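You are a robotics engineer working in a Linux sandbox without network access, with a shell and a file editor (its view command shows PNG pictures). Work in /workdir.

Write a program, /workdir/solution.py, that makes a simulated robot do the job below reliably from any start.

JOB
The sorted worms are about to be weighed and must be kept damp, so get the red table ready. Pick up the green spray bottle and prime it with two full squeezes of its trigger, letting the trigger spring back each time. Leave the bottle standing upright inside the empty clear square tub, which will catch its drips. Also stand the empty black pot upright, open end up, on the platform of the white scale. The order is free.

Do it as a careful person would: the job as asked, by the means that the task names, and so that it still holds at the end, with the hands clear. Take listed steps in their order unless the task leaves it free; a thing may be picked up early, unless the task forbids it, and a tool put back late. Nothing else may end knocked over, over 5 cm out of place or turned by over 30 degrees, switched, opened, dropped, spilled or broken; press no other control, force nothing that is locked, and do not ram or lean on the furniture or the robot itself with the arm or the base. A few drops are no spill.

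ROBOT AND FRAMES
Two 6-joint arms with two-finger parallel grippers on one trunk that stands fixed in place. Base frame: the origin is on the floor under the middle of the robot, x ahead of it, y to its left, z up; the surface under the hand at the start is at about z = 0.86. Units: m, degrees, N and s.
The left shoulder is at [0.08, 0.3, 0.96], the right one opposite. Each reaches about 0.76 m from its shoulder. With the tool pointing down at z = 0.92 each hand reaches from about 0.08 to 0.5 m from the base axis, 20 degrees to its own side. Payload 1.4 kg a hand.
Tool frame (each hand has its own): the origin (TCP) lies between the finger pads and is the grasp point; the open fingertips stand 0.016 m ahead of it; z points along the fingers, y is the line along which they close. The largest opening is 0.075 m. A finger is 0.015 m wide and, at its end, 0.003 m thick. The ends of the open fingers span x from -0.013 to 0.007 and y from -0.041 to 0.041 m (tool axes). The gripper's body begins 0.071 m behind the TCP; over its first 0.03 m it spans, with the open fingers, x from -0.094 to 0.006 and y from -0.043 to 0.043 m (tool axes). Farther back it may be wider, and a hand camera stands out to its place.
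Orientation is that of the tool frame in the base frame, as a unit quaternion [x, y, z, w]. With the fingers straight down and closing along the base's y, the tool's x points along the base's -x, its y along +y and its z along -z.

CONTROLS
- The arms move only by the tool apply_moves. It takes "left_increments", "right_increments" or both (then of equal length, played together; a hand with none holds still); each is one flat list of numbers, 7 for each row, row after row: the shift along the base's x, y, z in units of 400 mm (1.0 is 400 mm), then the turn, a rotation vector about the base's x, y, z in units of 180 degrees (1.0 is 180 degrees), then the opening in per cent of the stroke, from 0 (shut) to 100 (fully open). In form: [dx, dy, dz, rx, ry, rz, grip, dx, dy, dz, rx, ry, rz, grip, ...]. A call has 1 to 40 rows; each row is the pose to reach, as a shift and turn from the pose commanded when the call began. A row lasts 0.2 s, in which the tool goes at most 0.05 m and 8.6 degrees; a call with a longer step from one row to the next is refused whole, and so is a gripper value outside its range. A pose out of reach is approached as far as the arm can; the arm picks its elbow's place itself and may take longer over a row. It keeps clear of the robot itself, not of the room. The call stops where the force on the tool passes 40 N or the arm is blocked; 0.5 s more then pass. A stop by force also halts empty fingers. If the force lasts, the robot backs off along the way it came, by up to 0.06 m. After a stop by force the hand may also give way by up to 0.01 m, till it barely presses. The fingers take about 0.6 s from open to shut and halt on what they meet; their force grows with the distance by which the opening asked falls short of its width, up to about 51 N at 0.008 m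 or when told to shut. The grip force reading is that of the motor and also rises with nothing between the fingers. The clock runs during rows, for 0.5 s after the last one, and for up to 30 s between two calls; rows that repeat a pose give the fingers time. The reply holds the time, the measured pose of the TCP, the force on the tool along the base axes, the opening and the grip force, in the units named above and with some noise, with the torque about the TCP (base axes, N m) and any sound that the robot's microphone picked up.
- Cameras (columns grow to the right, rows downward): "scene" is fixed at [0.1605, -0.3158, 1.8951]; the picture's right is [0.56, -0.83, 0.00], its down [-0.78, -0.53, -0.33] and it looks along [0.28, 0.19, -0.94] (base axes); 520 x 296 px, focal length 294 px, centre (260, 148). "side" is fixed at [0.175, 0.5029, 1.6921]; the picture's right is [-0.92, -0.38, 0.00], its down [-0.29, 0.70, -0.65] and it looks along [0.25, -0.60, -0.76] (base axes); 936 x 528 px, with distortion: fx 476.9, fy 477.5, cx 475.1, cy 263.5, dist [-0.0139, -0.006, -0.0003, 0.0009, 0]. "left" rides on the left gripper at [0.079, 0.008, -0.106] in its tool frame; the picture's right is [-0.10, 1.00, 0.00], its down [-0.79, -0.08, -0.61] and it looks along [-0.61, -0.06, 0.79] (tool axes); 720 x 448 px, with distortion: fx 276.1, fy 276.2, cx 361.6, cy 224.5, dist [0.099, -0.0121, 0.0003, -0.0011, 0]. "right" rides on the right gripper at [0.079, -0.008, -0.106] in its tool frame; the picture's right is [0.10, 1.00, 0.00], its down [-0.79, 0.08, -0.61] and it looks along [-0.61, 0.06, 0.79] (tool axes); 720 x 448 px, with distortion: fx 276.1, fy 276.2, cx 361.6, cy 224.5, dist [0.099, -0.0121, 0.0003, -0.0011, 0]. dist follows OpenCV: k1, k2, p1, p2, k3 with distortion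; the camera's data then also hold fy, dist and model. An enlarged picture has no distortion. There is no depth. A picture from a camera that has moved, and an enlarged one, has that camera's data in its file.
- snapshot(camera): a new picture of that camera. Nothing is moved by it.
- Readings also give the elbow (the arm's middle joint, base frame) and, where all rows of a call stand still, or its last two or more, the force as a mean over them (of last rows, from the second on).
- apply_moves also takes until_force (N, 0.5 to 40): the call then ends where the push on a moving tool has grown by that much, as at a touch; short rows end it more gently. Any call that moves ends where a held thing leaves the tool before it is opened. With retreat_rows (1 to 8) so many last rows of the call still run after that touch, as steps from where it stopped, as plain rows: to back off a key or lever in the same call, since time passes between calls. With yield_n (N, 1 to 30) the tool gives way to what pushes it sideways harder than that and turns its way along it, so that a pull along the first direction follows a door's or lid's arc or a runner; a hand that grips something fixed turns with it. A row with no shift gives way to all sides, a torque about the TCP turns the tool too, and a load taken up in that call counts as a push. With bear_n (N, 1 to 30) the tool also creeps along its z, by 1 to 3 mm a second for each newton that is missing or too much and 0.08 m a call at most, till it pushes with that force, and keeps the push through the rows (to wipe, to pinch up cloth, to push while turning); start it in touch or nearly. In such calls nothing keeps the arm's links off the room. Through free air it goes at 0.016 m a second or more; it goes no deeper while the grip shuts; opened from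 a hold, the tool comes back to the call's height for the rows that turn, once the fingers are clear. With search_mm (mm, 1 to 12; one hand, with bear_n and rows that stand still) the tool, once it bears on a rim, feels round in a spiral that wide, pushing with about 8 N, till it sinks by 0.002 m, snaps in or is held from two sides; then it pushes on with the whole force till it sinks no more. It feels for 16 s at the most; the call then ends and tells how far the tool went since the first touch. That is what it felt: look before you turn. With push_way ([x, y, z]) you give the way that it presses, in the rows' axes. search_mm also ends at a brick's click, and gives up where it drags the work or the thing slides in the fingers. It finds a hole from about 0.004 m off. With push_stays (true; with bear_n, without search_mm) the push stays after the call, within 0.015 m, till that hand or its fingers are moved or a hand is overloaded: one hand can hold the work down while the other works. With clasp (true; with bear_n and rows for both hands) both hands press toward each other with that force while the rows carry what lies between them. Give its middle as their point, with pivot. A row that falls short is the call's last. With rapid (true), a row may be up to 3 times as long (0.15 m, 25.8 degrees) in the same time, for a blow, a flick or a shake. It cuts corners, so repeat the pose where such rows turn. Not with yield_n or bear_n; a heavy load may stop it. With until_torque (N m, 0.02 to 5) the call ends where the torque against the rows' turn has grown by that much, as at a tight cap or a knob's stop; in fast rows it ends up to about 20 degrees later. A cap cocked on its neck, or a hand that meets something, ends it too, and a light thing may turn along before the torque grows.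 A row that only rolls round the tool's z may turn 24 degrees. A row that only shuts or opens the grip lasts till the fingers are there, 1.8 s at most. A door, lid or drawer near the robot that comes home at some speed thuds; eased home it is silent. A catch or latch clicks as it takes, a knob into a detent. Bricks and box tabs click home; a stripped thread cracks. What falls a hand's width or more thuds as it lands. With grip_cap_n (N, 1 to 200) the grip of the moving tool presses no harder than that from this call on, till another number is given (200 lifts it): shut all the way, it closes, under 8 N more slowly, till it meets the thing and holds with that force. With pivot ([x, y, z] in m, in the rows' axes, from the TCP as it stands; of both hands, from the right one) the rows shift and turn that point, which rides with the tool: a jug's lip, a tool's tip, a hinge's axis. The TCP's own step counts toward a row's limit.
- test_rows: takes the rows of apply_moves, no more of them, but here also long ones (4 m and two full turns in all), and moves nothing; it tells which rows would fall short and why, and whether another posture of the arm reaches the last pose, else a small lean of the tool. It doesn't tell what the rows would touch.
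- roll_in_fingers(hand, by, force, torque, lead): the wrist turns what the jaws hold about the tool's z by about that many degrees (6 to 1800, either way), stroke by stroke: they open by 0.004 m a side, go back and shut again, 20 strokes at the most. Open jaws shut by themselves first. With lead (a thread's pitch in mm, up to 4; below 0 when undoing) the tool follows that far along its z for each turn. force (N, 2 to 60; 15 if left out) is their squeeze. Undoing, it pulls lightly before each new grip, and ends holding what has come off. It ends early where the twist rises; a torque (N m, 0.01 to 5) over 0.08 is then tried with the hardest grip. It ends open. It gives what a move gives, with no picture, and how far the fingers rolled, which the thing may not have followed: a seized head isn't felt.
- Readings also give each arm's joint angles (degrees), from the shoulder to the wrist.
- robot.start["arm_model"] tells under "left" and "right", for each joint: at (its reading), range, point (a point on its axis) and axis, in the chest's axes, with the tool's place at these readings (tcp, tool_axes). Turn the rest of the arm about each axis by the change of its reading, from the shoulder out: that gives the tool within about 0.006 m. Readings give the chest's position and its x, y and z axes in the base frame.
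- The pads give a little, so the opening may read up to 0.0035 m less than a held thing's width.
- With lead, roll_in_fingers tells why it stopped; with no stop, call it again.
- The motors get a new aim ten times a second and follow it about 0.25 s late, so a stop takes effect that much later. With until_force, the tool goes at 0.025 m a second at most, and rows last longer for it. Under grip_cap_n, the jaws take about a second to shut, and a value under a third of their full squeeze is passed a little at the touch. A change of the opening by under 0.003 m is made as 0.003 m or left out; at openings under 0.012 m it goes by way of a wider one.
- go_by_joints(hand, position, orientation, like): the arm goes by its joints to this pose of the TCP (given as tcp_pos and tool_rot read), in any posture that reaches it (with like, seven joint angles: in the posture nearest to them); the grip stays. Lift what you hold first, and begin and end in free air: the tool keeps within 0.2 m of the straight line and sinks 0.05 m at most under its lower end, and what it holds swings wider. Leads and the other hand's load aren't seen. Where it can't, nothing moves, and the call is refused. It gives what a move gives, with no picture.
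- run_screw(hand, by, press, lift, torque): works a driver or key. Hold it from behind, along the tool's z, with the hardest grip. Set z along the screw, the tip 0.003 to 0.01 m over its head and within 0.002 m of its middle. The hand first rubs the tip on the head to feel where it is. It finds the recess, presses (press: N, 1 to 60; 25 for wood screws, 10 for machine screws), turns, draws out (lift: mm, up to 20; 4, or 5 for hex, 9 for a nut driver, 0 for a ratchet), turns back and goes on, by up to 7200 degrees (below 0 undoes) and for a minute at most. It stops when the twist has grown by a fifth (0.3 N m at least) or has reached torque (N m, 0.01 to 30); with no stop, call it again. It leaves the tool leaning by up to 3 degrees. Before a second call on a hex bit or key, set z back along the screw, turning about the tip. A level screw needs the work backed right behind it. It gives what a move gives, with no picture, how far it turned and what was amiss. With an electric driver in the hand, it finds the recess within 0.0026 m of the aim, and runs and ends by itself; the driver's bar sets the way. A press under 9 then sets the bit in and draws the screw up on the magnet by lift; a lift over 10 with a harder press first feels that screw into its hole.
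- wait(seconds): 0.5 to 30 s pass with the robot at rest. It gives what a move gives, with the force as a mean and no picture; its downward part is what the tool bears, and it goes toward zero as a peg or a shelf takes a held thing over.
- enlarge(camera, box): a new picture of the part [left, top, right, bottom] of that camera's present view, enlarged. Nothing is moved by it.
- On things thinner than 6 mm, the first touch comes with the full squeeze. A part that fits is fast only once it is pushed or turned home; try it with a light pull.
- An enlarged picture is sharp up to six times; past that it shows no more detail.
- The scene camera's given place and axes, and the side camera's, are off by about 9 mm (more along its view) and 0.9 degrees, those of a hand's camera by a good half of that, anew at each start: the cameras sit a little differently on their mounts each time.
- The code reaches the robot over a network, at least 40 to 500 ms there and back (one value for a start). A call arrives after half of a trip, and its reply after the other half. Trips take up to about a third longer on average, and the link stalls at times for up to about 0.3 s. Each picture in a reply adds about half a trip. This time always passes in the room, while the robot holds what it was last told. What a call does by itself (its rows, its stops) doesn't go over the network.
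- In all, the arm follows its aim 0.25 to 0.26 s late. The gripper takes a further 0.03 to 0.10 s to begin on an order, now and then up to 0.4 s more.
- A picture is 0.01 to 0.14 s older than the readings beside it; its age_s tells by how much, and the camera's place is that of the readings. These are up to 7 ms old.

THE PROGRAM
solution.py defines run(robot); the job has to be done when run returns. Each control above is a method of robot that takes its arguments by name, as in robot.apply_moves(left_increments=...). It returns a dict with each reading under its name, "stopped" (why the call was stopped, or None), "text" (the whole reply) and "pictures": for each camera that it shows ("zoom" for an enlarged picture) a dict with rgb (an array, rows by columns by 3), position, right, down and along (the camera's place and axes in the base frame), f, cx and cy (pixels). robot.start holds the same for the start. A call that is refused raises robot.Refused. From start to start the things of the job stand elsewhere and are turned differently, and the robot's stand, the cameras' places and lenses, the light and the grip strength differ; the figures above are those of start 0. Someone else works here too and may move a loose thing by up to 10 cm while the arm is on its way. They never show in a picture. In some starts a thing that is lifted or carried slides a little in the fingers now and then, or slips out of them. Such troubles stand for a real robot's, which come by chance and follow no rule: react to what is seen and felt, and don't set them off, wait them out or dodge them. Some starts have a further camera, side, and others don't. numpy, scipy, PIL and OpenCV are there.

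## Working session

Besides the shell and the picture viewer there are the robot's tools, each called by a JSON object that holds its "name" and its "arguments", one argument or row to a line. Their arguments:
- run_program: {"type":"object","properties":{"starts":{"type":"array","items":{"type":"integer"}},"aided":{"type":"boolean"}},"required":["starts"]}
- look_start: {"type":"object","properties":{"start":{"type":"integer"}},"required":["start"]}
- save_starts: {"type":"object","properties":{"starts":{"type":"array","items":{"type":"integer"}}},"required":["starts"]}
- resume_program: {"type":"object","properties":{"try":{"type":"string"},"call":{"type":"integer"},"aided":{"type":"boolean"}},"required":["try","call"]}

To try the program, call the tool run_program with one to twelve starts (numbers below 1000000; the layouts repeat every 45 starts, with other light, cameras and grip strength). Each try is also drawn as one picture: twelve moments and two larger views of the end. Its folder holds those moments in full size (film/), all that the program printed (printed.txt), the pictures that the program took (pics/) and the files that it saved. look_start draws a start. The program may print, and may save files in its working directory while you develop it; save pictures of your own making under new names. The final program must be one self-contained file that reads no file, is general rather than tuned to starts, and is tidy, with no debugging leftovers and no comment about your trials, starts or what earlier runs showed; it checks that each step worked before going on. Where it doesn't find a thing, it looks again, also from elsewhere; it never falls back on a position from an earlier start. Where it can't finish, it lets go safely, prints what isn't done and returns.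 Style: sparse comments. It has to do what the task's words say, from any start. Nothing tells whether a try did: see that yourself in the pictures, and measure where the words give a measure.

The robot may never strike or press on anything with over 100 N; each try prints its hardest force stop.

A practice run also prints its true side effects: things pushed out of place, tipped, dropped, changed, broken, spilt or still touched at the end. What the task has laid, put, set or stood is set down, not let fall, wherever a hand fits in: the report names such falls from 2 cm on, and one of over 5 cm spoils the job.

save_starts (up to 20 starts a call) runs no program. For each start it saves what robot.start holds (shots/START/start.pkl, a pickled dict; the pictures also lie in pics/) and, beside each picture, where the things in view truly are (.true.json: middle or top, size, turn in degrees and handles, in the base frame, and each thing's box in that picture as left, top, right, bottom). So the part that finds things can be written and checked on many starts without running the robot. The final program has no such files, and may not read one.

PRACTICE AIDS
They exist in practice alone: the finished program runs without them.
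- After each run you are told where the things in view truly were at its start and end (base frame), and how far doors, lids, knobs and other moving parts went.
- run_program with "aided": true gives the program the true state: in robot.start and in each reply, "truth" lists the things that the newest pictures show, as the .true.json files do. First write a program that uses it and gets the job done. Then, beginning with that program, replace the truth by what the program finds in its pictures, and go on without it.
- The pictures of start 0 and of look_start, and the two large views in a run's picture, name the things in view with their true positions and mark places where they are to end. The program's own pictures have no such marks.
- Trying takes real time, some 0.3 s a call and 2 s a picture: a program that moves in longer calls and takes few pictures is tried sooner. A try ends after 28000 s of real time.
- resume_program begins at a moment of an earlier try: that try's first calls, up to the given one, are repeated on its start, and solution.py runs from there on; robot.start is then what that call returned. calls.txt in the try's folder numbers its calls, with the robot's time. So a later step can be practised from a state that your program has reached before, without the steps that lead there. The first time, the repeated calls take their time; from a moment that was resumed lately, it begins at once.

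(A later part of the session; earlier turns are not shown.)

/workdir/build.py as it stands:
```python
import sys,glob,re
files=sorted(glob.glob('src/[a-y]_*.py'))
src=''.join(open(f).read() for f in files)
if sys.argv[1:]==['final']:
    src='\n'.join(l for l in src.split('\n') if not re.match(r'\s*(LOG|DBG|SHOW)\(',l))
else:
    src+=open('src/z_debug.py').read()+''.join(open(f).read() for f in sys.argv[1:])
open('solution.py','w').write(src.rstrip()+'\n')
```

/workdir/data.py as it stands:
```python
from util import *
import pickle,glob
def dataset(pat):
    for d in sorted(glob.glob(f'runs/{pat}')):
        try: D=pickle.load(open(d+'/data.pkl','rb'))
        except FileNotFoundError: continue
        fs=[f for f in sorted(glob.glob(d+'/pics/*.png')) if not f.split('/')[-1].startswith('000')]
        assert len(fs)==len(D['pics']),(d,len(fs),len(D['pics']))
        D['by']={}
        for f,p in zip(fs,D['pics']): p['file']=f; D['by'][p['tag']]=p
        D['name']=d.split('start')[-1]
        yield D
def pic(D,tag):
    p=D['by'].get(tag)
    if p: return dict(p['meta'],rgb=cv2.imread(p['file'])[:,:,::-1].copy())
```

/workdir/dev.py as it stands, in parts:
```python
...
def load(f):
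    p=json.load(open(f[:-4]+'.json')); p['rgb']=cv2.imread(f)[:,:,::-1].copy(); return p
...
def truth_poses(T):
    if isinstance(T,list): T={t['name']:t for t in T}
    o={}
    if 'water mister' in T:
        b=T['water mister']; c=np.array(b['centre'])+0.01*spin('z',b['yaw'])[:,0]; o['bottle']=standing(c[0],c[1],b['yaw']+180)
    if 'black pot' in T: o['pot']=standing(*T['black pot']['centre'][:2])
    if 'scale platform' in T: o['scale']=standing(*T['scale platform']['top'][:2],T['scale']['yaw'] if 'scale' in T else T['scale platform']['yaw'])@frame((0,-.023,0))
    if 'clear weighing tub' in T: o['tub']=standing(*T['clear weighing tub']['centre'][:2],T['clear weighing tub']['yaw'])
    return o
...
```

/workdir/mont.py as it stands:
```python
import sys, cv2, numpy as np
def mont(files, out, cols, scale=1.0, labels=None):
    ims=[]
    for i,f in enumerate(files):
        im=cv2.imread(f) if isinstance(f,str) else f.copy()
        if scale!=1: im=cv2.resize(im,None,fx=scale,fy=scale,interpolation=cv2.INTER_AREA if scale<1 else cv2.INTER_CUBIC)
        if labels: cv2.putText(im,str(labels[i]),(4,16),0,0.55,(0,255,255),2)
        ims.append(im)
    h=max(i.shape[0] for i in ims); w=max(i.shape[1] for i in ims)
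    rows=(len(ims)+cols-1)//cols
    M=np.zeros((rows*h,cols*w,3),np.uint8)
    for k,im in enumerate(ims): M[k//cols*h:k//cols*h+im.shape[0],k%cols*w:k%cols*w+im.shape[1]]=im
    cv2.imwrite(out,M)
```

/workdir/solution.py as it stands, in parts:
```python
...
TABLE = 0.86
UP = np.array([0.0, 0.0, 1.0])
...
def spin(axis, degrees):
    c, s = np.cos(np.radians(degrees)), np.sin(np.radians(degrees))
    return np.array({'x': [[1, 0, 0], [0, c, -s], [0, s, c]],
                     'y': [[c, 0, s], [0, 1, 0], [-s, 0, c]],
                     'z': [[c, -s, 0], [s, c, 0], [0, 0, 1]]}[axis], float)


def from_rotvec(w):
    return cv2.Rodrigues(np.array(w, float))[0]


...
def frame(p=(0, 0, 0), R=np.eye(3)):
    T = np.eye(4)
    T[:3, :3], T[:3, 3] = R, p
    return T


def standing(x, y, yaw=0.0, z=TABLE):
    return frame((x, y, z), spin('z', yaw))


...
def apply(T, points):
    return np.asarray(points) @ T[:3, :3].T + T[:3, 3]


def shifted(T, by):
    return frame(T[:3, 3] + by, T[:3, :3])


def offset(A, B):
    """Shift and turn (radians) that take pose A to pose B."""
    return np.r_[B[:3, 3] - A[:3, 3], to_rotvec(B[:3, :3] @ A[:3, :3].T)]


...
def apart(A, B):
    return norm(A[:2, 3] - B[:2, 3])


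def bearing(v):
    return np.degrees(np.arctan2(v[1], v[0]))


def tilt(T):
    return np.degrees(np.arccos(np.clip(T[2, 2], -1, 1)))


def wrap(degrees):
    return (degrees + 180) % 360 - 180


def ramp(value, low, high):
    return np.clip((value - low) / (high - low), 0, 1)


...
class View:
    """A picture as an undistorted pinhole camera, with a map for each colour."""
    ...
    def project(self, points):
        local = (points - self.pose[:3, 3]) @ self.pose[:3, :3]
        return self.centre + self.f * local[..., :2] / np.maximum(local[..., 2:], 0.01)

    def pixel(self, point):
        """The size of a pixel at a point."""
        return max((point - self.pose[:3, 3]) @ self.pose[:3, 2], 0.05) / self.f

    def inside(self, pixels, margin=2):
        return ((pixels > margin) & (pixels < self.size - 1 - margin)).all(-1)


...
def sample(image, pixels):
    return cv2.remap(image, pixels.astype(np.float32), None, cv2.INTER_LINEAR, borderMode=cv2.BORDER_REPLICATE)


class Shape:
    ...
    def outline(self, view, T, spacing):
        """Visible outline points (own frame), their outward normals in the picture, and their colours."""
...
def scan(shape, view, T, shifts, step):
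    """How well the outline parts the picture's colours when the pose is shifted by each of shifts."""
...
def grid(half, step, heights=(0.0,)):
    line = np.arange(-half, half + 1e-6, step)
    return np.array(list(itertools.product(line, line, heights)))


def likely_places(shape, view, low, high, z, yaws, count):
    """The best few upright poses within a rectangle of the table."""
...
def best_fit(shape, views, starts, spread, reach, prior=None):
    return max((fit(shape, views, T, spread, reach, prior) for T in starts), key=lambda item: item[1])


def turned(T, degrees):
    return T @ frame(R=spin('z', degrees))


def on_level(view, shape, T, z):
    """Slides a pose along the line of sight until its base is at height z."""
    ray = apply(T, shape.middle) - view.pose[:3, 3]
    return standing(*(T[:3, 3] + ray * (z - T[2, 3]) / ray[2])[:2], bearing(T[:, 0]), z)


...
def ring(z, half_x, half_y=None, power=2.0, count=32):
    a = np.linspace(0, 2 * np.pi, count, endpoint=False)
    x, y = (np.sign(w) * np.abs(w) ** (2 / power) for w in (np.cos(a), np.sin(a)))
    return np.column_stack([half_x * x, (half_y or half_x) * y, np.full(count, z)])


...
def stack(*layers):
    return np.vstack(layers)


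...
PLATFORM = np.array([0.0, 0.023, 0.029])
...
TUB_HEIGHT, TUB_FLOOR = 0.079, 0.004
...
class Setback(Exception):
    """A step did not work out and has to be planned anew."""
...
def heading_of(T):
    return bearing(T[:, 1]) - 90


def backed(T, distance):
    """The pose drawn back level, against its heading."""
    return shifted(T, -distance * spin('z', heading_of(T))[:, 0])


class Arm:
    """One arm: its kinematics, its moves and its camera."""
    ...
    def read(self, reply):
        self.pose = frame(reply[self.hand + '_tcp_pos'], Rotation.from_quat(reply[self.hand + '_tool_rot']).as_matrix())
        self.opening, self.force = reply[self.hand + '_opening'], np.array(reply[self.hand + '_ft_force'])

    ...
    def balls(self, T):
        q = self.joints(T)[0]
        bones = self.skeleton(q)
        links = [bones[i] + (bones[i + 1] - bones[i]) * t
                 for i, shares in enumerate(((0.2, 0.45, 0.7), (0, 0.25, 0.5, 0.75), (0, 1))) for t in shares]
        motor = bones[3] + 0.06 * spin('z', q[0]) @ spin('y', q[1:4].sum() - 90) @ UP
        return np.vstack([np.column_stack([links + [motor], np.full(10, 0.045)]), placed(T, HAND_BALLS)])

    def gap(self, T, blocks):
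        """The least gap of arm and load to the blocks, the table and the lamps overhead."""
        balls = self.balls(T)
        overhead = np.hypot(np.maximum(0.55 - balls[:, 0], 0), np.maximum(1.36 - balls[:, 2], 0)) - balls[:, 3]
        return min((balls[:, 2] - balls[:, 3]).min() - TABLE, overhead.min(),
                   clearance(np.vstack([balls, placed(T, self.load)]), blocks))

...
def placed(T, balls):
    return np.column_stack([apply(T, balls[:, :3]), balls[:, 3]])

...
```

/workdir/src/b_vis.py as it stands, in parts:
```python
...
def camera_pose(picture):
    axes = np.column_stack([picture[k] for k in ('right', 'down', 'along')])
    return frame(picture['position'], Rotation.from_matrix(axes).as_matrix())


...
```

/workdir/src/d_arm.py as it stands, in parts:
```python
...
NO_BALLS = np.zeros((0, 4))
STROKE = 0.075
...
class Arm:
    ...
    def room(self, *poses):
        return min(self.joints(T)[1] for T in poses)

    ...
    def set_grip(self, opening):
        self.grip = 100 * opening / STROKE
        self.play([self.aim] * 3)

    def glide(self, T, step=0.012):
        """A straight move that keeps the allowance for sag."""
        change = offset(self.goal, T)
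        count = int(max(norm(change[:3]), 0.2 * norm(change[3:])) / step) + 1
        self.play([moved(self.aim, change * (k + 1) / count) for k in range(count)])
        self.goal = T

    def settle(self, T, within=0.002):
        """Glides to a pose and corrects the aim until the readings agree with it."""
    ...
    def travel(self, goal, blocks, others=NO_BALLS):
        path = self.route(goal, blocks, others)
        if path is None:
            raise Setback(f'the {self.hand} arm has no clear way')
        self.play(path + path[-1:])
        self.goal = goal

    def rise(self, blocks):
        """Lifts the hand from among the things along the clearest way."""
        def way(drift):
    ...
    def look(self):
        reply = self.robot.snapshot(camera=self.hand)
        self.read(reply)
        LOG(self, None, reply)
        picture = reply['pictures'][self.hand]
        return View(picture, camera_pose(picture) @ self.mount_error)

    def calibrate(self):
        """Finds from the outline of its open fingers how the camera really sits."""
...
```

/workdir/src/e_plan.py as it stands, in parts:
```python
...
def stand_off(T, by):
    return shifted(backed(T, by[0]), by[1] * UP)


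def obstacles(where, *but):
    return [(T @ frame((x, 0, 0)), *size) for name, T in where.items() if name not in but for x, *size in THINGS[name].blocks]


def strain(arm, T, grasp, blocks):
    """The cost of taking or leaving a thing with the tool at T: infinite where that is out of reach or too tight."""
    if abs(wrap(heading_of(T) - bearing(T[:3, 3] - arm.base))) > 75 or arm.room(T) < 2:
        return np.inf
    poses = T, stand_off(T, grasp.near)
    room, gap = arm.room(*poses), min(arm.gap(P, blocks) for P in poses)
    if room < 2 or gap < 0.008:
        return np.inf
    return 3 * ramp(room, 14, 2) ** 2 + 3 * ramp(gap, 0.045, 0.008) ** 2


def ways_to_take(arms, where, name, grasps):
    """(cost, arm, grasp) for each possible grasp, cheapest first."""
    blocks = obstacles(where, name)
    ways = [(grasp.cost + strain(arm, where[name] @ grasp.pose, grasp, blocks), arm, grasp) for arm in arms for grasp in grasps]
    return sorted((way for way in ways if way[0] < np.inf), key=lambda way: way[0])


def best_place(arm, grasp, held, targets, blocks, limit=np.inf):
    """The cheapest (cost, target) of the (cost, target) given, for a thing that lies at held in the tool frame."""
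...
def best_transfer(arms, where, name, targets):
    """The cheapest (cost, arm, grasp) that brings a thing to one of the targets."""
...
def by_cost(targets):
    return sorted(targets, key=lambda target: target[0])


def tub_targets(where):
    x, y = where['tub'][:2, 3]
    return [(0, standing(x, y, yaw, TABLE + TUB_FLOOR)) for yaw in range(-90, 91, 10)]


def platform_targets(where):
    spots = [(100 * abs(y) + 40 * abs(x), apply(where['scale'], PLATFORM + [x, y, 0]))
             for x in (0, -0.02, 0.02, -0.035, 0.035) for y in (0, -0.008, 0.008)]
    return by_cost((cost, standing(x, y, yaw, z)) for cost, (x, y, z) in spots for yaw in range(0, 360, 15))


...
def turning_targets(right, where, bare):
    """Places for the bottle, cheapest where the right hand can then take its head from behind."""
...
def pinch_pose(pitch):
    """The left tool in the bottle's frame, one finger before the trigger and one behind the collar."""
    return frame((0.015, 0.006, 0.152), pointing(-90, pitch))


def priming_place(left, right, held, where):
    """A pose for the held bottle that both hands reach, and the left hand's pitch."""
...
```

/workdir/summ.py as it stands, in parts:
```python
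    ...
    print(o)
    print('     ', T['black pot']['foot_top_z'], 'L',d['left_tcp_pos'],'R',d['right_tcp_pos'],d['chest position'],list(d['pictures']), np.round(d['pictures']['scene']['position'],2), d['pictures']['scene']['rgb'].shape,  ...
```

```bash
cd /workdir; cat > src/f_eyes.py <<'E'

# ---------------------------------------------------------------- finding things

WORKSPACE = (0.25, -0.65), (0.95, 0.75)
ON_TABLE = 0.02, 0.02, 0.003, 0.3, 0.3, 20
ENLARGED = 0.02, 0.02, 0.012, 1, 1, 20
FROM_HAND = 0.03, 0.03, 0.02, 4, 4, 12


def track(view, name, expected, half):
    """A thing's pose in a hand camera's picture, sought within half of where it is expected."""
    thing = THINGS[name]
    shifts = grid(half, 0.006, np.arange(-0.024, 0.025, 0.006) if half > 0.02 else (-0.006, 0, 0.006))
    scores, starts = scan(thing.shape, view, expected, shifts, 0.008), [expected]
    for index in np.argsort(-scores)[:300]:
        T = shifted(expected, shifts[index])
        if len(starts) < 5 and all(norm(offset(T, other)[:3]) > 0.014 for other in starts):
            starts.append(T)
    T, match = best_fit(thing.shape, [view], starts, FROM_HAND, 0.008, expected)
    if name == 'bottle':
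        T, match = best_fit(thing.shape, [view], [turned(T, a) for a in (0, -15, 15)], FROM_HAND, 0.004, expected)
    SHOW('track', view, name, T, match, expected)
    return T if match > 0.8 * thing.match else None


class Lookout:
    """A fixed camera. Its error shows as a shift on the table, which a thing in a hand reveals."""

    def __init__(self, robot, camera):
        self.robot, self.camera = robot, camera
        self.view = View(robot.start['pictures'][camera])
        ray = self.view.pose[:3, 3] - [0.55, 0, TABLE]
        self.shift, self.doubt = np.zeros(3), 0.012 * norm(ray) ** 2 / ray[2] * (1.5 if camera == 'scene' else 0.8)

    def refresh(self):
        self.view = View(self.robot.snapshot(camera=self.camera)['pictures'][self.camera])

    def candidates(self, name, low, high, z):
        thing = THINGS[name]
        fits = [best_fit(thing.shape, [self.view], [turned(T, a) for a in thing.turns], ON_TABLE, 0.012)
                for T in likely_places(thing.shape, self.view, low, high, z, thing.yaws, 5)]
        return sorted((item for item in fits if item[1] > 0.7 * thing.match), key=lambda item: -item[1])

    def enlarged(self, point, radius):
        middle, half = self.view.project(point), radius / self.view.pixel(point)
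        box = np.clip([middle - half, middle + half], 0, self.view.size).astype(int)
        if (box[1] - box[0]).min() < 16:
            return self.view
        return View(self.robot.enlarge(camera=self.camera, box=box.ravel().tolist())['pictures']['zoom'])

    def inspect(self, name, T):
        """A closer look at a thing that seems to stand at T."""
        thing = THINGS[name]
        view = self.enlarged(apply(T, thing.shape.middle), thing.shape.radius + 0.04)
        seen, match = best_fit(thing.shape, [view], [turned(T, a) for a in thing.turns], ENLARGED, 0.012)
        SHOW(self.camera, view, name, seen, match, T)
        return on_level(view, thing.shape, seen, T[2, 3]), match

    def find(self, name, near=None, z=TABLE):
        """A standing thing's pose and match, sought near a pose or else on the whole table; None if it is not seen."""
        area = WORKSPACE if near is None else [near[:2, 3] - self.shift[:2] + side * 0.175 for side in (-1, 1)]
        best = None, THINGS[name].match
        for T, rough in self.candidates(name, *area, z)[:3]:
            if rough > best[1] - 0.05 or best[0] is None:
                best = max(best, self.inspect(name, T), key=lambda item: item[1])
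                if best[1] > THINGS[name].match + 0.15:
                    break
        return best[0] is not None and (shifted(best[0], self.shift), best[1]) or None

    def align(self, name, T):
        """Learns the shift from a thing whose pose a hand knows."""
        thing = THINGS[name]
        guess, shifts = shifted(T, -self.shift), grid(0.07, 0.007)
        guess = shifted(guess, shifts[scan(thing.shape, self.view, guess, shifts, 0.007).argmax()])
        view = self.enlarged(apply(guess, thing.shape.middle), thing.shape.radius + 0.04)
        starts = [shifted(guess, shift) for shift in grid(0.01, 0.01)]
        seen, match = best_fit(thing.shape, [view], starts, (0.02, 0.02, 0.012, 3, 3, 6), 0.012, guess)
        SHOW(self.camera + ' align', view, name, seen, match, guess)
        if match < 0.85 * thing.match:
            return False
        ray = seen[:3, 3] - view.pose[:3, 3]
        self.shift = T[:3, 3] - seen[:3, 3] - ray * (T[2, 3] - seen[2, 3]) / ray[2]
        self.doubt = 0.004 * norm(ray) / abs(ray[2]) / match
        DBG('align', self.camera, name, match, self.shift * 1000)
        return True

    def bare(self, x, y):
        """The share of a patch of the table that looks plain red."""
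        points = stack(*(ring(TABLE, r, count=16) for r in (0.02, 0.04, 0.06))) + [x, y, 0] - self.shift
        pixels = self.view.project(points)[None]
        r, g, b = sample(self.view.rgb, pixels)[0].T + 4
        smooth = np.abs(np.log(r / np.median(r))) < 0.25
        return np.mean((g < 0.68 * r) & smooth & self.view.inside(pixels[0]))


def agreed(sightings):
    """One pose from the (pose, match, doubt) of each camera: their mean where they agree, else the best match."""
    lead = max(sightings, key=lambda item: item[1])[0]
    close = [(T, doubt ** -2) for T, _, doubt in sightings if apart(T, lead) < 0.08]
    return frame(np.average([T[:3, 3] for T, _ in close], axis=0, weights=[w for _, w in close]), lead[:3, :3])

E
cat > src/g_job.py <<'E'

# ---------------------------------------------------------------- the job

class Job:
    def __init__(self, robot):
        self.left, self.right = self.arms = Arm(robot, 'left'), Arm(robot, 'right')
        self.lookouts = [Lookout(robot, camera) for camera in ('scene', 'side') if camera in robot.start['pictures']]
        self.where, self.squeezes, self.load = {}, 0, None

    def clear_hands(self):
        for name, thing in THINGS.items():
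            sightings = [(*found[0], lookout.doubt) for lookout in self.lookouts
                         for found in [lookout.candidates(name, *WORKSPACE, TABLE)] if found and found[0][1] > thing.match]
            if sightings:
                self.where[name] = agreed(sightings)
        for arm in self.arms:
            arm.rise(obstacles(self.where))
            self.park(arm)
            arm.calibrate()

    def park(self, arm):
        if arm.goal is not arm.home:
            arm.travel(arm.home, obstacles(self.where))

    def observe(self, *names, held=None):
        """Finds things anew with the fixed cameras, and tells which were seen."""
        sightings = {name: [] for name in names}
        for lookout in self.lookouts:
            lookout.refresh()
            if held:
                lookout.align(*held)
            for name in names:
                last = self.where.get(name)
                found = last is not None and lookout.find(name, last, self.level(name, last)) or lookout.find(name)
                if found:
                    sightings[name].append((*found, lookout.doubt))
        self.where.update({name: agreed(found) for name, found in sightings.items() if found})
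        DBG('observe', self.where, {k: len(v) for k, v in sightings.items()})
        return {name for name in names if sightings[name]}

    def level(self, name, T):
        """The height at which a thing would stand at T."""
        if name == 'pot' and 'scale' in self.where and apart(T, self.where['scale']) < 0.1:
            return TABLE + PLATFORM[2]
        if name == 'bottle' and 'tub' in self.where and apart(T, self.where['tub']) < 0.08:
            return TABLE + TUB_FLOOR
        return TABLE

    def bare(self, x, y):
        return max(lookout.bare(x, y) for lookout in self.lookouts)

    def sight(self, arm, name, half):
        T = track(arm.look(), name, self.where[name], half)
        if T is None:
            raise Setback(f'the {arm.hand} camera does not see the {name} where it was')
        self.where[name] = T
        return T

    def first_look(self, arm, name, grasp):
        T, blocks = self.where[name] @ grasp.pose, obstacles(self.where)
        middle = self.where[name][:3, 3]
        off = wrap(heading_of(T) - bearing(middle - arm.base))
        options = []
        for ease, closer, higher in itertools.product((0, 0.25, 0.5, 1), (0, 0.03, 0.06), (0, 0.04, 0.08)):
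            swing = frame(middle, spin('z', -ease * off)) @ frame(-middle)
            P = swing @ stand_off(T, (grasp.far[0] - closer, grasp.far[1] + higher))
            if arm.room(P) > 4:
                options.append((ease + 10 * (closer + higher) + 5 * ramp(arm.gap(P, blocks), 0.055, 0.01), P))
        if not options:
            raise Setback(f'no place from which to look at the {name}')
        arm.travel(min(options, key=lambda option: option[0])[1], blocks)
        self.sight(arm, name, 0.06)

    def take(self, name, choose):
        """Grasps a thing in the way that choose gives as (arm, grasp), and lifts it."""
        arm, grasp = choose()
        for _ in range(3):
            self.first_look(arm, name, grasp)
            looker, (arm, grasp) = arm, choose()
            if arm is looker:
                break
            self.park(looker)
        DBG('take', name, arm.hand, grasp)
        arm.grip = 100 * grasp.opening / STROKE
        arm.travel(stand_off(self.where[name] @ grasp.pose, grasp.near), obstacles(self.where))
        for _ in range(3):
            near = stand_off(self.sight(arm, name, 0.03) @ grasp.pose, grasp.near)
            strayed = norm(offset(arm.pose, near)[:3])
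            arm.settle(near, 0.003)
            if strayed < 0.02:
                break
        for _ in range(3):
            arm.settle(self.where[name] @ grasp.pose)
            error = offset(arm.pose, self.sight(arm, name, 0.012) @ grasp.pose)
            DBG('grasp error', error[:3] * 1000, np.degrees(error[3:]))
            if norm(error[:3]) < 0.004:
                break
        seen = self.where[name]
        lean = np.cross(seen[:3, 2], UP)
        upright = frame(arm.pose[:3, 3], from_rotvec(lean)) @ frame(-arm.pose[:3, 3]) @ seen
        held = inv(arm.pose) @ standing(*upright[:2, 3], bearing(upright[:, 0]), self.level(name, seen))
        self.load = Load(arm, name, grasp, held, inv(arm.pose) @ seen)
        arm.set_grip(0)
        DBG('shut', arm.opening)
        self.check_load()
        arm.load = placed(self.load.held, THINGS[name].balls)
        arm.glide(shifted(arm.goal, 0.04 * UP), 0.008)
        self.check_load()

    def check_load(self):
        """Looks at what the hand holds and takes note if it has slid."""
        arm, name, grasp, held, seen = self.load
        view = arm.look()
        T = track(view, name, arm.pose @ seen, 0.018)
        if not grasp.width[0] < arm.opening < grasp.width[1] or T is None:
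            raise Setback(f'the {name} is not held')
        now = inv(arm.pose) @ T
        DBG('load', arm.opening, offset(arm.pose @ seen, T)[:3] * 1000, np.degrees(offset(arm.pose @ seen, T)[3:]))
        self.load = self.load._replace(held=now @ inv(seen) @ held, seen=now)
        self.where[name] = arm.pose @ self.load.held

    def carry(self, T):
        arm, name = self.load[:2]
        arm.travel(T @ inv(self.load.held), obstacles(self.where, name))
        self.check_load()
        arm.settle(T @ inv(self.load.held), 0.004)
        self.where[name] = arm.pose @ self.load.held

    def put(self, targets, above, watch):
        """Sets the load down on the best of targets(), having looked from above whether the things to watch are still there."""
        arm, name, grasp = self.load[:3]
        hovering = None
        for _ in range(4):
            options = [(cost + 0.003 * abs(wrap(bearing(T[:, 0]) - bearing(self.where[name][:, 0]))), T) for cost, T in targets()]
            target = best_place(arm, grasp, self.load.held, by_cost(options), obstacles(self.where, name))[1]
            if target is None:
                raise Setback(f'no place in reach for the {name}')
            if hovering is not None and apart(hovering, target) < 0.035:
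                break
            self.carry(shifted(target, above * UP))
            hovering = target
            self.observe(*watch, held=(name, self.where[name]))
        self.lower(target, above)
        self.let_go()

    def lower(self, target, above):
        arm, name = self.load[:2]
        T = target @ inv(self.load.held)
        arm.settle(shifted(T, above * UP), 0.003)
        arm.settle(shifted(T, 0.022 * UP), 0.003)
        for step in range(12):
            before = arm.pose[2, 3]
            arm.glide(shifted(arm.goal, -0.004 * UP))
            DBG('lower', (arm.goal[2, 3] - T[2, 3]) * 1000, offset(T, arm.pose)[:3] * 1000, arm.force)
            if arm.pose[2, 3] - arm.goal[2, 3] > 0.008:
                break
        self.where[name] = target

    def let_go(self):
        arm, name, grasp = self.load[:3]
        arm.set_grip(grasp.opening)
        arm.goal, arm.load, self.load = arm.pose, NO_BALLS, None
        arm.settle(arm.goal, 0.004)
        arm.glide(stand_off(arm.goal, np.multiply(grasp.near, 1.2)))
        arm.grip = 100
        self.park(arm)

    def turn_bottle(self):
        def targets():
            return turning_targets(self.right, self.where, self.bare)

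        def choose():
            return possible(best_transfer(self.arms, self.where, 'bottle', targets())[1:])

        self.take('bottle', choose)
        chosen = targets()
        self.put(lambda: chosen, 0.04, ('tub', 'scale'))

    def prime_and_stow(self):
        def choose():
            return possible((ways_to_take([self.right], self.where, 'bottle', HOLDS) + [(0, None, None)])[0][1:])

        self.take('bottle', choose)
        if self.squeezes < 2:
            self.prime()
        self.put(lambda: tub_targets(self.where), TUB_HEIGHT + 0.03, ('tub',))

    def prime(self):
        left, right = self.arms
        _, T, pitch = priming_place(left, right, self.load.held, self.where)
        self.carry(T)
        pinch = pinch_pose(pitch)
        left.travel(backed(self.where['bottle'] @ pinch, 0.1), obstacles(self.where), right.balls(right.pose))
        left.settle(backed(self.sight(left, 'bottle', 0.04) @ pinch, 0.045), 0.003)
        left.settle(backed(self.sight(left, 'bottle', 0.012) @ pinch, 0.035))
        for _ in range(2):
            for _ in range(3):
                left.settle(self.where['bottle'] @ pinch)
                error = offset(left.pose, self.sight(left, 'bottle', 0.012) @ pinch)
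                DBG('pinch error', error[:3] * 1000, np.degrees(error[3:]))
                if norm(error[:3]) < 0.003:
                    break
            left.set_grip(0)
            DBG('squeezed', left.opening)
            self.sight(left, 'bottle', 0.012)
            left.set_grip(STROKE)
            self.sight(left, 'bottle', 0.012)
            self.squeezes += 1
        left.glide(backed(left.goal, 0.08))
        left.travel(left.home, obstacles(self.where), right.balls(right.pose))

    def move_pot(self):
        def choose():
            return possible(best_transfer(self.arms, self.where, 'pot', platform_targets(self.where))[1:])

        self.take('pot', choose)
        self.put(lambda: platform_targets(self.where), 0.035, ('scale',))


Load = namedtuple('Load', 'arm name grasp held seen')


def possible(way):
    if way[0] is None:
        raise Setback('no grasp in reach')
    return way


def run(robot):
    job = Job(robot)
    job.clear_hands()
    job.observe(*THINGS)
    for _ in range(3):
        ways = ways_to_take([job.right], job.where, 'bottle', HOLDS)
        if ways and ways[0][0] < 2.5:
            break
        job.turn_bottle()
        job.observe(*THINGS)
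    job.prime_and_stow()
    job.observe(*THINGS)
    job.move_pot()
    job.observe(*THINGS)

E
cat > src/z_debug.py <<'E'

np.set_printoptions(precision=1,suppress=True,linewidth=200)
_S=dict(n=0,t=0,calls=0,truth={})
def LOG(arm,part,reply):
    _S['t']=reply.get('time',0)
    if 'out of reach' in reply['text']: print('  OUT OF REACH',[l for l in reply['text'].split('\n') if 'reach' in l][:1])
    if reply.get('stopped'): print('  STOPPED',reply['stopped'])
    for l in reply['text'].split('\n'):
        if not any(l.startswith(k) for k in('time','left','right','chest')) and l.strip() and part is not None: print('  TEXT',l[:200])
    for t in reply.get('truth',None) or []:
        if t['name'] in('water mister','black pot','water mister trigger') and part is None:
            print('    truth',t['name'],t.get('centre'),{k:v for k,v in t.items() if k in('yaw','tilt','angle','foot_top_z','joint')} if 'trig' not in t['name'] else {k:v for k,v in t.items() if k not in('name','box','centre','handles')})
def _fmt(a):
    if isinstance(a,dict): return '{'+' '.join(f'{k}:{_fmt(v)}' for k,v in a.items())+'}'
    if isinstance(a,np.ndarray) and a.shape==(4,4): return f'({a[0,3]:.3f},{a[1,3]:.3f},{a[2,3]:.3f} y{bearing(a[:,0]):.0f} t{tilt(a):.0f})'
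    if isinstance(a,Grasp): return f'z{a.pose[2,3]:.3f} a{wrap(heading_of(a.pose)):.0f} p{-np.degrees(np.arcsin(a.pose[2,2])):.0f}'
    if isinstance(a,float): return f'{a:.4g}'
    return str(a)
def DBG(*a): print(f"{_S['t']:.0f}s",*map(_fmt,a),flush=True)
def SHOW(tag,view,name,T,match,expected):
    shape=THINGS[name].shape; _S['n']+=1
    im=np.clip(view.rgb[:,:,::-1],0,255).astype(np.uint8).copy()
    if T is not None:
        X,n,c=shape.outline(view,T,4)
        for u in view.project(apply(T,X)):
            if abs(u).max()<5000: cv2.circle(im,tuple(np.round(u).astype(int).tolist()),1,(255,255,0),-1)
    if tag.startswith('track'): im=im[::-1,::-1].copy()
    im=cv2.resize(im,(520,320),interpolation=cv2.INTER_AREA)
    cv2.putText(im,f"{_S['n']} {_S['t']:.0f}s {tag} {name} {match:.2f}",(4,18),0,.6,(0,255,255),2)
    cv2.imwrite(f"v{_S['n']:03d}_{tag.split()[0]}.jpg",im)
    print(f"   #{_S['n']} {tag} {name} {match:.2f} {_fmt(T)} d{offset(expected,T)[:3]*1000}")
_run=run
def run(robot):
    import io,contextlib,traceback,sys
    with open('log.txt','w') as f, contextlib.redirect_stdout(f):
        try: _run(robot)
        except Exception: traceback.print_exc(file=f)
    print(open('log.txt').read()[-200:])
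E
python3 build.py; python3 -c "import ast;ast.parse(open('/workdir/solution.py').read())"; cat >> dev.py <<'E'
def SHOW(*a): pass
E
```

```text
(no output)
```

{"name": "run_program", "arguments": {
  "starts": [12],
  "aided": true
}}

```text
start 12: the program ran to its end; ended at 19 s after 3 calls; force stops 0; side effects: none; picture: runs/013_start12/film.png
truly, at the start (base frame, m): water mister middle [0.74, -0.225, 0.972], turned 173.0 degrees; water mister trigger middle [0.771, -0.229, 1.04], turned to -0.0 degrees (shut 0.0, open 20.0); weigh tub top [0.455, -0.407, 0.864], turned -31.0 degrees; black pot middle [0.448, 0.197, 0.936], turned -10.0 degrees; scale platform top [0.671, 0.046, 0.889], turned 67.0 degrees; clear weighing tub middle [0.455, -0.407, 0.899], turned -31.0 degrees; scale power key middle [0.724, -0.065, 0.882], slid to -0.0 (shut 0.0, open 0.002); scale middle [0.693, 0.036, 0.875], turned 67.0 degrees
truly, at the end (base frame, m): water mister middle [0.74, -0.225, 0.972], turned 173.0 degrees; water mister trigger middle [0.771, -0.229, 1.04], turned to -0.0 degrees (shut 0.0, open 20.0); weigh tub top [0.455, -0.407, 0.864], turned -31.0 degrees; black pot middle [0.448, 0.197, 0.936], turned -10.0 degrees; scale platform top [0.671, 0.046, 0.889], turned 67.0 degrees; clear weighing tub middle [0.455, -0.407, 0.899], turned -31.0 degrees; scale power key middle [0.724, -0.065, 0.882], slid to -0.0 (shut 0.0, open 0.002); scale middle [0.693, 0.036, 0.875], turned 67.0 degrees
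truly, parts that move: water mister trigger turns from 0 (shut) to 20 (open) degrees: -0 at the start, -0 to -0 on the way, -0 at the end; scale power key slides from 0 (shut) to 2 (open) mm: -0 at the start, -0 to -0 on the way, -0 at the end
 read
    self.pose = frame(reply[self.hand + '_tcp_pos'], Rotation.from_quat(reply[self.hand + '_tool_rot']).as_matrix())
                      ~~~~~^^^^^^^^^^^^^^^^^^^^^^^^
KeyError: 'left_tcp_pos'
```

```bash
cd /workdir; cat runs/013*/log.txt | cut -c1-220
```

```text
Traceback (most recent call last):
  File "solution.py", line 1162, in run
    try: _run(robot)
         ~~~~^^^^^^^
  File "solution.py", line 1114, in run
    job.clear_hands()
    ~~~~~~~~~~~~~~~^^
  File "solution.py", line 902, in clear_hands
    arm.calibrate()
    ~~~~~~~~~~~~~^^
  File "solution.py", line 607, in calibrate
    views = [View(self.robot.start['pictures'][self.hand]), self.look()]
                                                            ~~~~~~~~~^^
  File "solution.py", line 600, in look
    self.read(reply)
    ~~~~~~~~~^^^^^^^
  File "solution.py", line 428, in read
    self.pose = frame(reply[self.hand + '_tcp_pos'], Rotation.from_quat(reply[self.hand + '_tool_rot']).as_matrix())
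                      ~~~~~^^^^^^^^^^^^^^^^^^^^^^^^
KeyError: 'left_tcp_pos'
```

```bash
cd /workdir; python3 - <<'E'
s=open('src/d_arm.py').read()
s=s.replace("""        self.read(reply)
        LOG(self, None, reply)
        picture = reply['pictures'][self.hand]
""","""        LOG(self, None, reply)
        picture = reply['pictures'][self.hand]
        self.pose = camera_pose(picture) @ inv(self.mount)
""")
open('src/d_arm.py','w').write(s)
s=open('src/z_debug.py').read()
s=s.replace("reply.get('time',0)","reply.get('time',_S['t'])")
open('src/z_debug.py','w').write(s)
E
python3 build.py
```

```text
(no output)
```

{"name": "run_program", "arguments": {
  "starts": [12],
  "aided": true
}}

```text
start 12: the program ran to its end; ended at 46 s after 26 calls; force stops 0; side effects: mister is still touched; picture: runs/014_start12/film.png
truly, at the start (base frame, m): water mister middle [0.74, -0.225, 0.972], turned 173.0 degrees; water mister trigger middle [0.771, -0.229, 1.04], turned to -0.0 degrees (shut 0.0, open 20.0); weigh tub top [0.455, -0.407, 0.864], turned -31.0 degrees; black pot middle [0.448, 0.197, 0.936], turned -10.0 degrees; scale platform top [0.671, 0.046, 0.889], turned 67.0 degrees; clear weighing tub middle [0.455, -0.407, 0.899], turned -31.0 degrees; scale power key middle [0.724, -0.065, 0.882], slid to -0.0 (shut 0.0, open 0.002); scale middle [0.693, 0.036, 0.875], turned 67.0 degrees
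truly, at the end (base frame, m): water mister middle [0.741, -0.225, 0.972], turned 173.0 degrees; water mister trigger middle [0.771, -0.228, 1.04], turned to -0.0 degrees (shut 0.0, open 20.0); weigh tub top [0.455, -0.407, 0.864], turned -31.0 degrees; black pot middle [0.448, 0.197, 0.936], turned -10.0 degrees; scale platform top [0.671, 0.046, 0.889], turned 67.0 degrees; scale power key middle [0.724, -0.065, 0.882], slid to -0.0 (shut 0.0, open 0.002); scale middle [0.693, 0.036, 0.875], turned 67.0 degrees; big lamp cord middle [0.914, -0.311, 1.347]; sponge middle [0.95, -0.01, 0.876]; tare key middle [0.787, 0.084, 0.882], slid to -0.0 (shut 0.0, open 0.002); clear weighing tub middle [0.455, -0.407, 0.899], turned -31.0 degrees; small lamp middle [0.738, -0.402, 1.449], turned to 0.0 degrees (shut -30.0, open 30.0)
truly, parts that move: water mister trigger turns from 0 (shut) to 20 (open) degrees: -0 at the start, -0 to -0 on the way, -0 at the end; scale power key slides from 0 (shut) to 2 (open) mm: -0 at the start, -0 to -0 on the way, -0 at the end; tare key slides from 0 (shut) to 2 (open) mm: -0 at the start, -0 to -0 on the way, -0 at the end; small lamp turns from -30 (shut) to 30 (open) degrees: 0 at the start, 0 to 0 on the way, 0 at the end
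y", line 988, in take
    self.check_load()
    ~~~~~~~~~~~~~~~^^
  File "solution.py", line 999, in check_load
    raise Setback(f'the {name} is not held')
<run_path>.Setback: the bottle is not held
```

```bash
cd /workdir; cat runs/014*/log.txt | cut -c1-200
```

```text
    truth water mister [0.74, -0.225, 0.972] {'yaw': 173.0, 'tilt': 0, 'foot_top_z': [0.86, 1.085]}
    truth water mister trigger [0.771, -0.229, 1.04] {'moves': 'turns', 'axis': [0.13, 0.99, 0.0], 'pivot': [0.767, -0.229, 1.063], 'now': -0.0, 'shut_open': [0.0, 20.0]}
    truth black pot [0.448, 0.197, 0.936] {'yaw': -10.0, 'tilt': 0, 'foot_top_z': [0.86, 1.013]}
19s calibrate left 0.9236 [  3.7  -1.3 -11.8]
    truth water mister [0.74, -0.225, 0.972] {'yaw': 173.0, 'tilt': 0, 'foot_top_z': [0.86, 1.085]}
    truth water mister trigger [0.771, -0.229, 1.04] {'moves': 'turns', 'axis': [0.13, 0.99, 0.0], 'pivot': [0.767, -0.229, 1.063], 'now': -0.0, 'shut_open': [0.0, 20.0]}
    truth black pot [0.448, 0.197, 0.936] {'yaw': -10.0, 'tilt': 0, 'foot_top_z': [0.86, 1.013]}
26s calibrate right 0.9442 [ 0.2  2.6 -2.1]
   #1 scene bottle 0.71 (0.735,-0.230,0.861 y-7 t0) d[0.6 1.5 1.3]
   #2 scene pot 0.55 (0.451,0.195,0.863 y-2 t1) d[2.4 0.7 2.8]
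   #3 scene scale 0.90 (0.695,0.035,0.865 y67 t0) d[0.1 2.6 4.4]
   #4 scene tub 0.94 (0.460,-0.406,0.868 y59 t0) d[2.5 9.7 7.7]
   #5 side bottle 0.72 (0.736,-0.217,0.859 y-7 t0) d[ 1.2  1.  -1.1]
   #6 side pot 0.63 (0.446,0.195,0.866 y-6 t0) d[-4.3 -6.1  7. ]
   #7 side scale 0.97 (0.695,0.042,0.859 y67 t0) d[ 0.4 -0.  -0.6]
   #8 side tub 0.94 (0.456,-0.403,0.862 y59 t0) d[-1.2 -0.2  2. ]
26s observe {bottle:(0.735,-0.226,0.860 y-7 t0) pot:(0.450,0.197,0.860 y-6 t0) scale:(0.695,0.036,0.860 y67 t0) tub:(0.457,-0.410,0.860 y59 t0)} {bottle:2 pot:2 scale:2 tub:2}
    truth water mister [0.74, -0.225, 0.972] {'yaw': 173.0, 'tilt': 0, 'foot_top_z': [0.86, 1.085]}
    truth water mister trigger [0.771, -0.229, 1.04] {'moves': 'turns', 'axis': [0.13, 0.99, 0.0], 'pivot': [0.767, -0.229, 1.063], 'now': -0.0, 'shut_open': [0.0, 20.0]}
    truth black pot [0.448, 0.197, 0.936] {'yaw': -10.0, 'tilt': 0, 'foot_top_z': [0.86, 1.013]}
   #9 track bottle 0.63 (0.727,-0.213,0.872 y-7 t3) d[-7.8 12.9 12. ]
38s take bottle right z0.205 a0 p6
    truth water mister [0.74, -0.225, 0.972] {'yaw': 173.0, 'tilt': 0, 'foot_top_z': [0.86, 1.085]}
    truth water mister trigger [0.771, -0.229, 1.04] {'moves': 'turns', 'axis': [0.13, 0.99, 0.0], 'pivot': [0.767, -0.229, 1.063], 'now': -0.0, 'shut_open': [0.0, 20.0]}
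    truth black pot [0.448, 0.197, 0.936] {'yaw': -10.0, 'tilt': 0, 'foot_top_z': [0.86, 1.013]}
   #10 track bottle 0.36 (0.724,-0.218,0.870 y-6 t3) d[-3.6 -4.6 -1.8]
    truth water mister [0.74, -0.225, 0.972] {'yaw': 173.0, 'tilt': 0, 'foot_top_z': [0.86, 1.085]}
    truth water mister trigger [0.771, -0.229, 1.04] {'moves': 'turns', 'axis': [0.13, 0.99, 0.0], 'pivot': [0.767, -0.229, 1.063], 'now': -0.0, 'shut_open': [0.0, 20.0]}
    truth black pot [0.448, 0.197, 0.936] {'yaw': -10.0, 'tilt': 0, 'foot_top_z': [0.86, 1.013]}
   #11 track bottle 0.30 (0.725,-0.220,0.869 y-5 t3) d[ 1.7 -2.8 -1.2]
43s grasp error [-0.6 -1.8 -1.6] [-0.3 -0.3  0.2]
46s shut 0.0238
    truth water mister [0.741, -0.225, 0.972] {'yaw': 173.0, 'tilt': 0, 'foot_top_z': [0.86, 1.085]}
    truth water mister trigger [0.771, -0.228, 1.04] {'moves': 'turns', 'axis': [0.13, 0.99, 0.0], 'pivot': [0.767, -0.228, 1.063], 'now': -0.0, 'shut_open': [0.0, 20.0]}
    truth black pot [0.448, 0.197, 0.936] {'yaw': -10.0, 'tilt': 0, 'foot_top_z': [0.86, 1.013]}
   #12 track bottle 0.28 (0.721,-0.220,0.869 y-6 t4) d[-3.6  1.3 -0.4]
Traceback (most recent call last):
  File "solution.py", line 1162, in run
    try: _run(robot)
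         ~~~~^^^^^^^
  File "solution.py", line 1122, in run
    job.prime_and_stow()
    ~~~~~~~~~~~~~~~~~~^^
  File "solution.py", line 1066, in prime_and_stow
    self.take('bottle', choose)
    ~~~~~~~~~^^^^^^^^^^^^^^^^^^
  File "solution.py", line 988, in take
    self.check_load()
    ~~~~~~~~~~~~~~~^^
  File "solution.py", line 999, in check_load
    raise Setback(f'the {name} is not held')
<run_path>.Setback: the bottle is not held
```

```bash
cd /workdir && wc -l src/*.py
```

```text
   82 src/a_geo.py
  210 src/b_vis.py
   65 src/c_shapes.py
  259 src/d_arm.py
  166 src/e_plan.py
  101 src/f_eyes.py
  243 src/g_job.py
   38 src/z_debug.py
 1164 total
```

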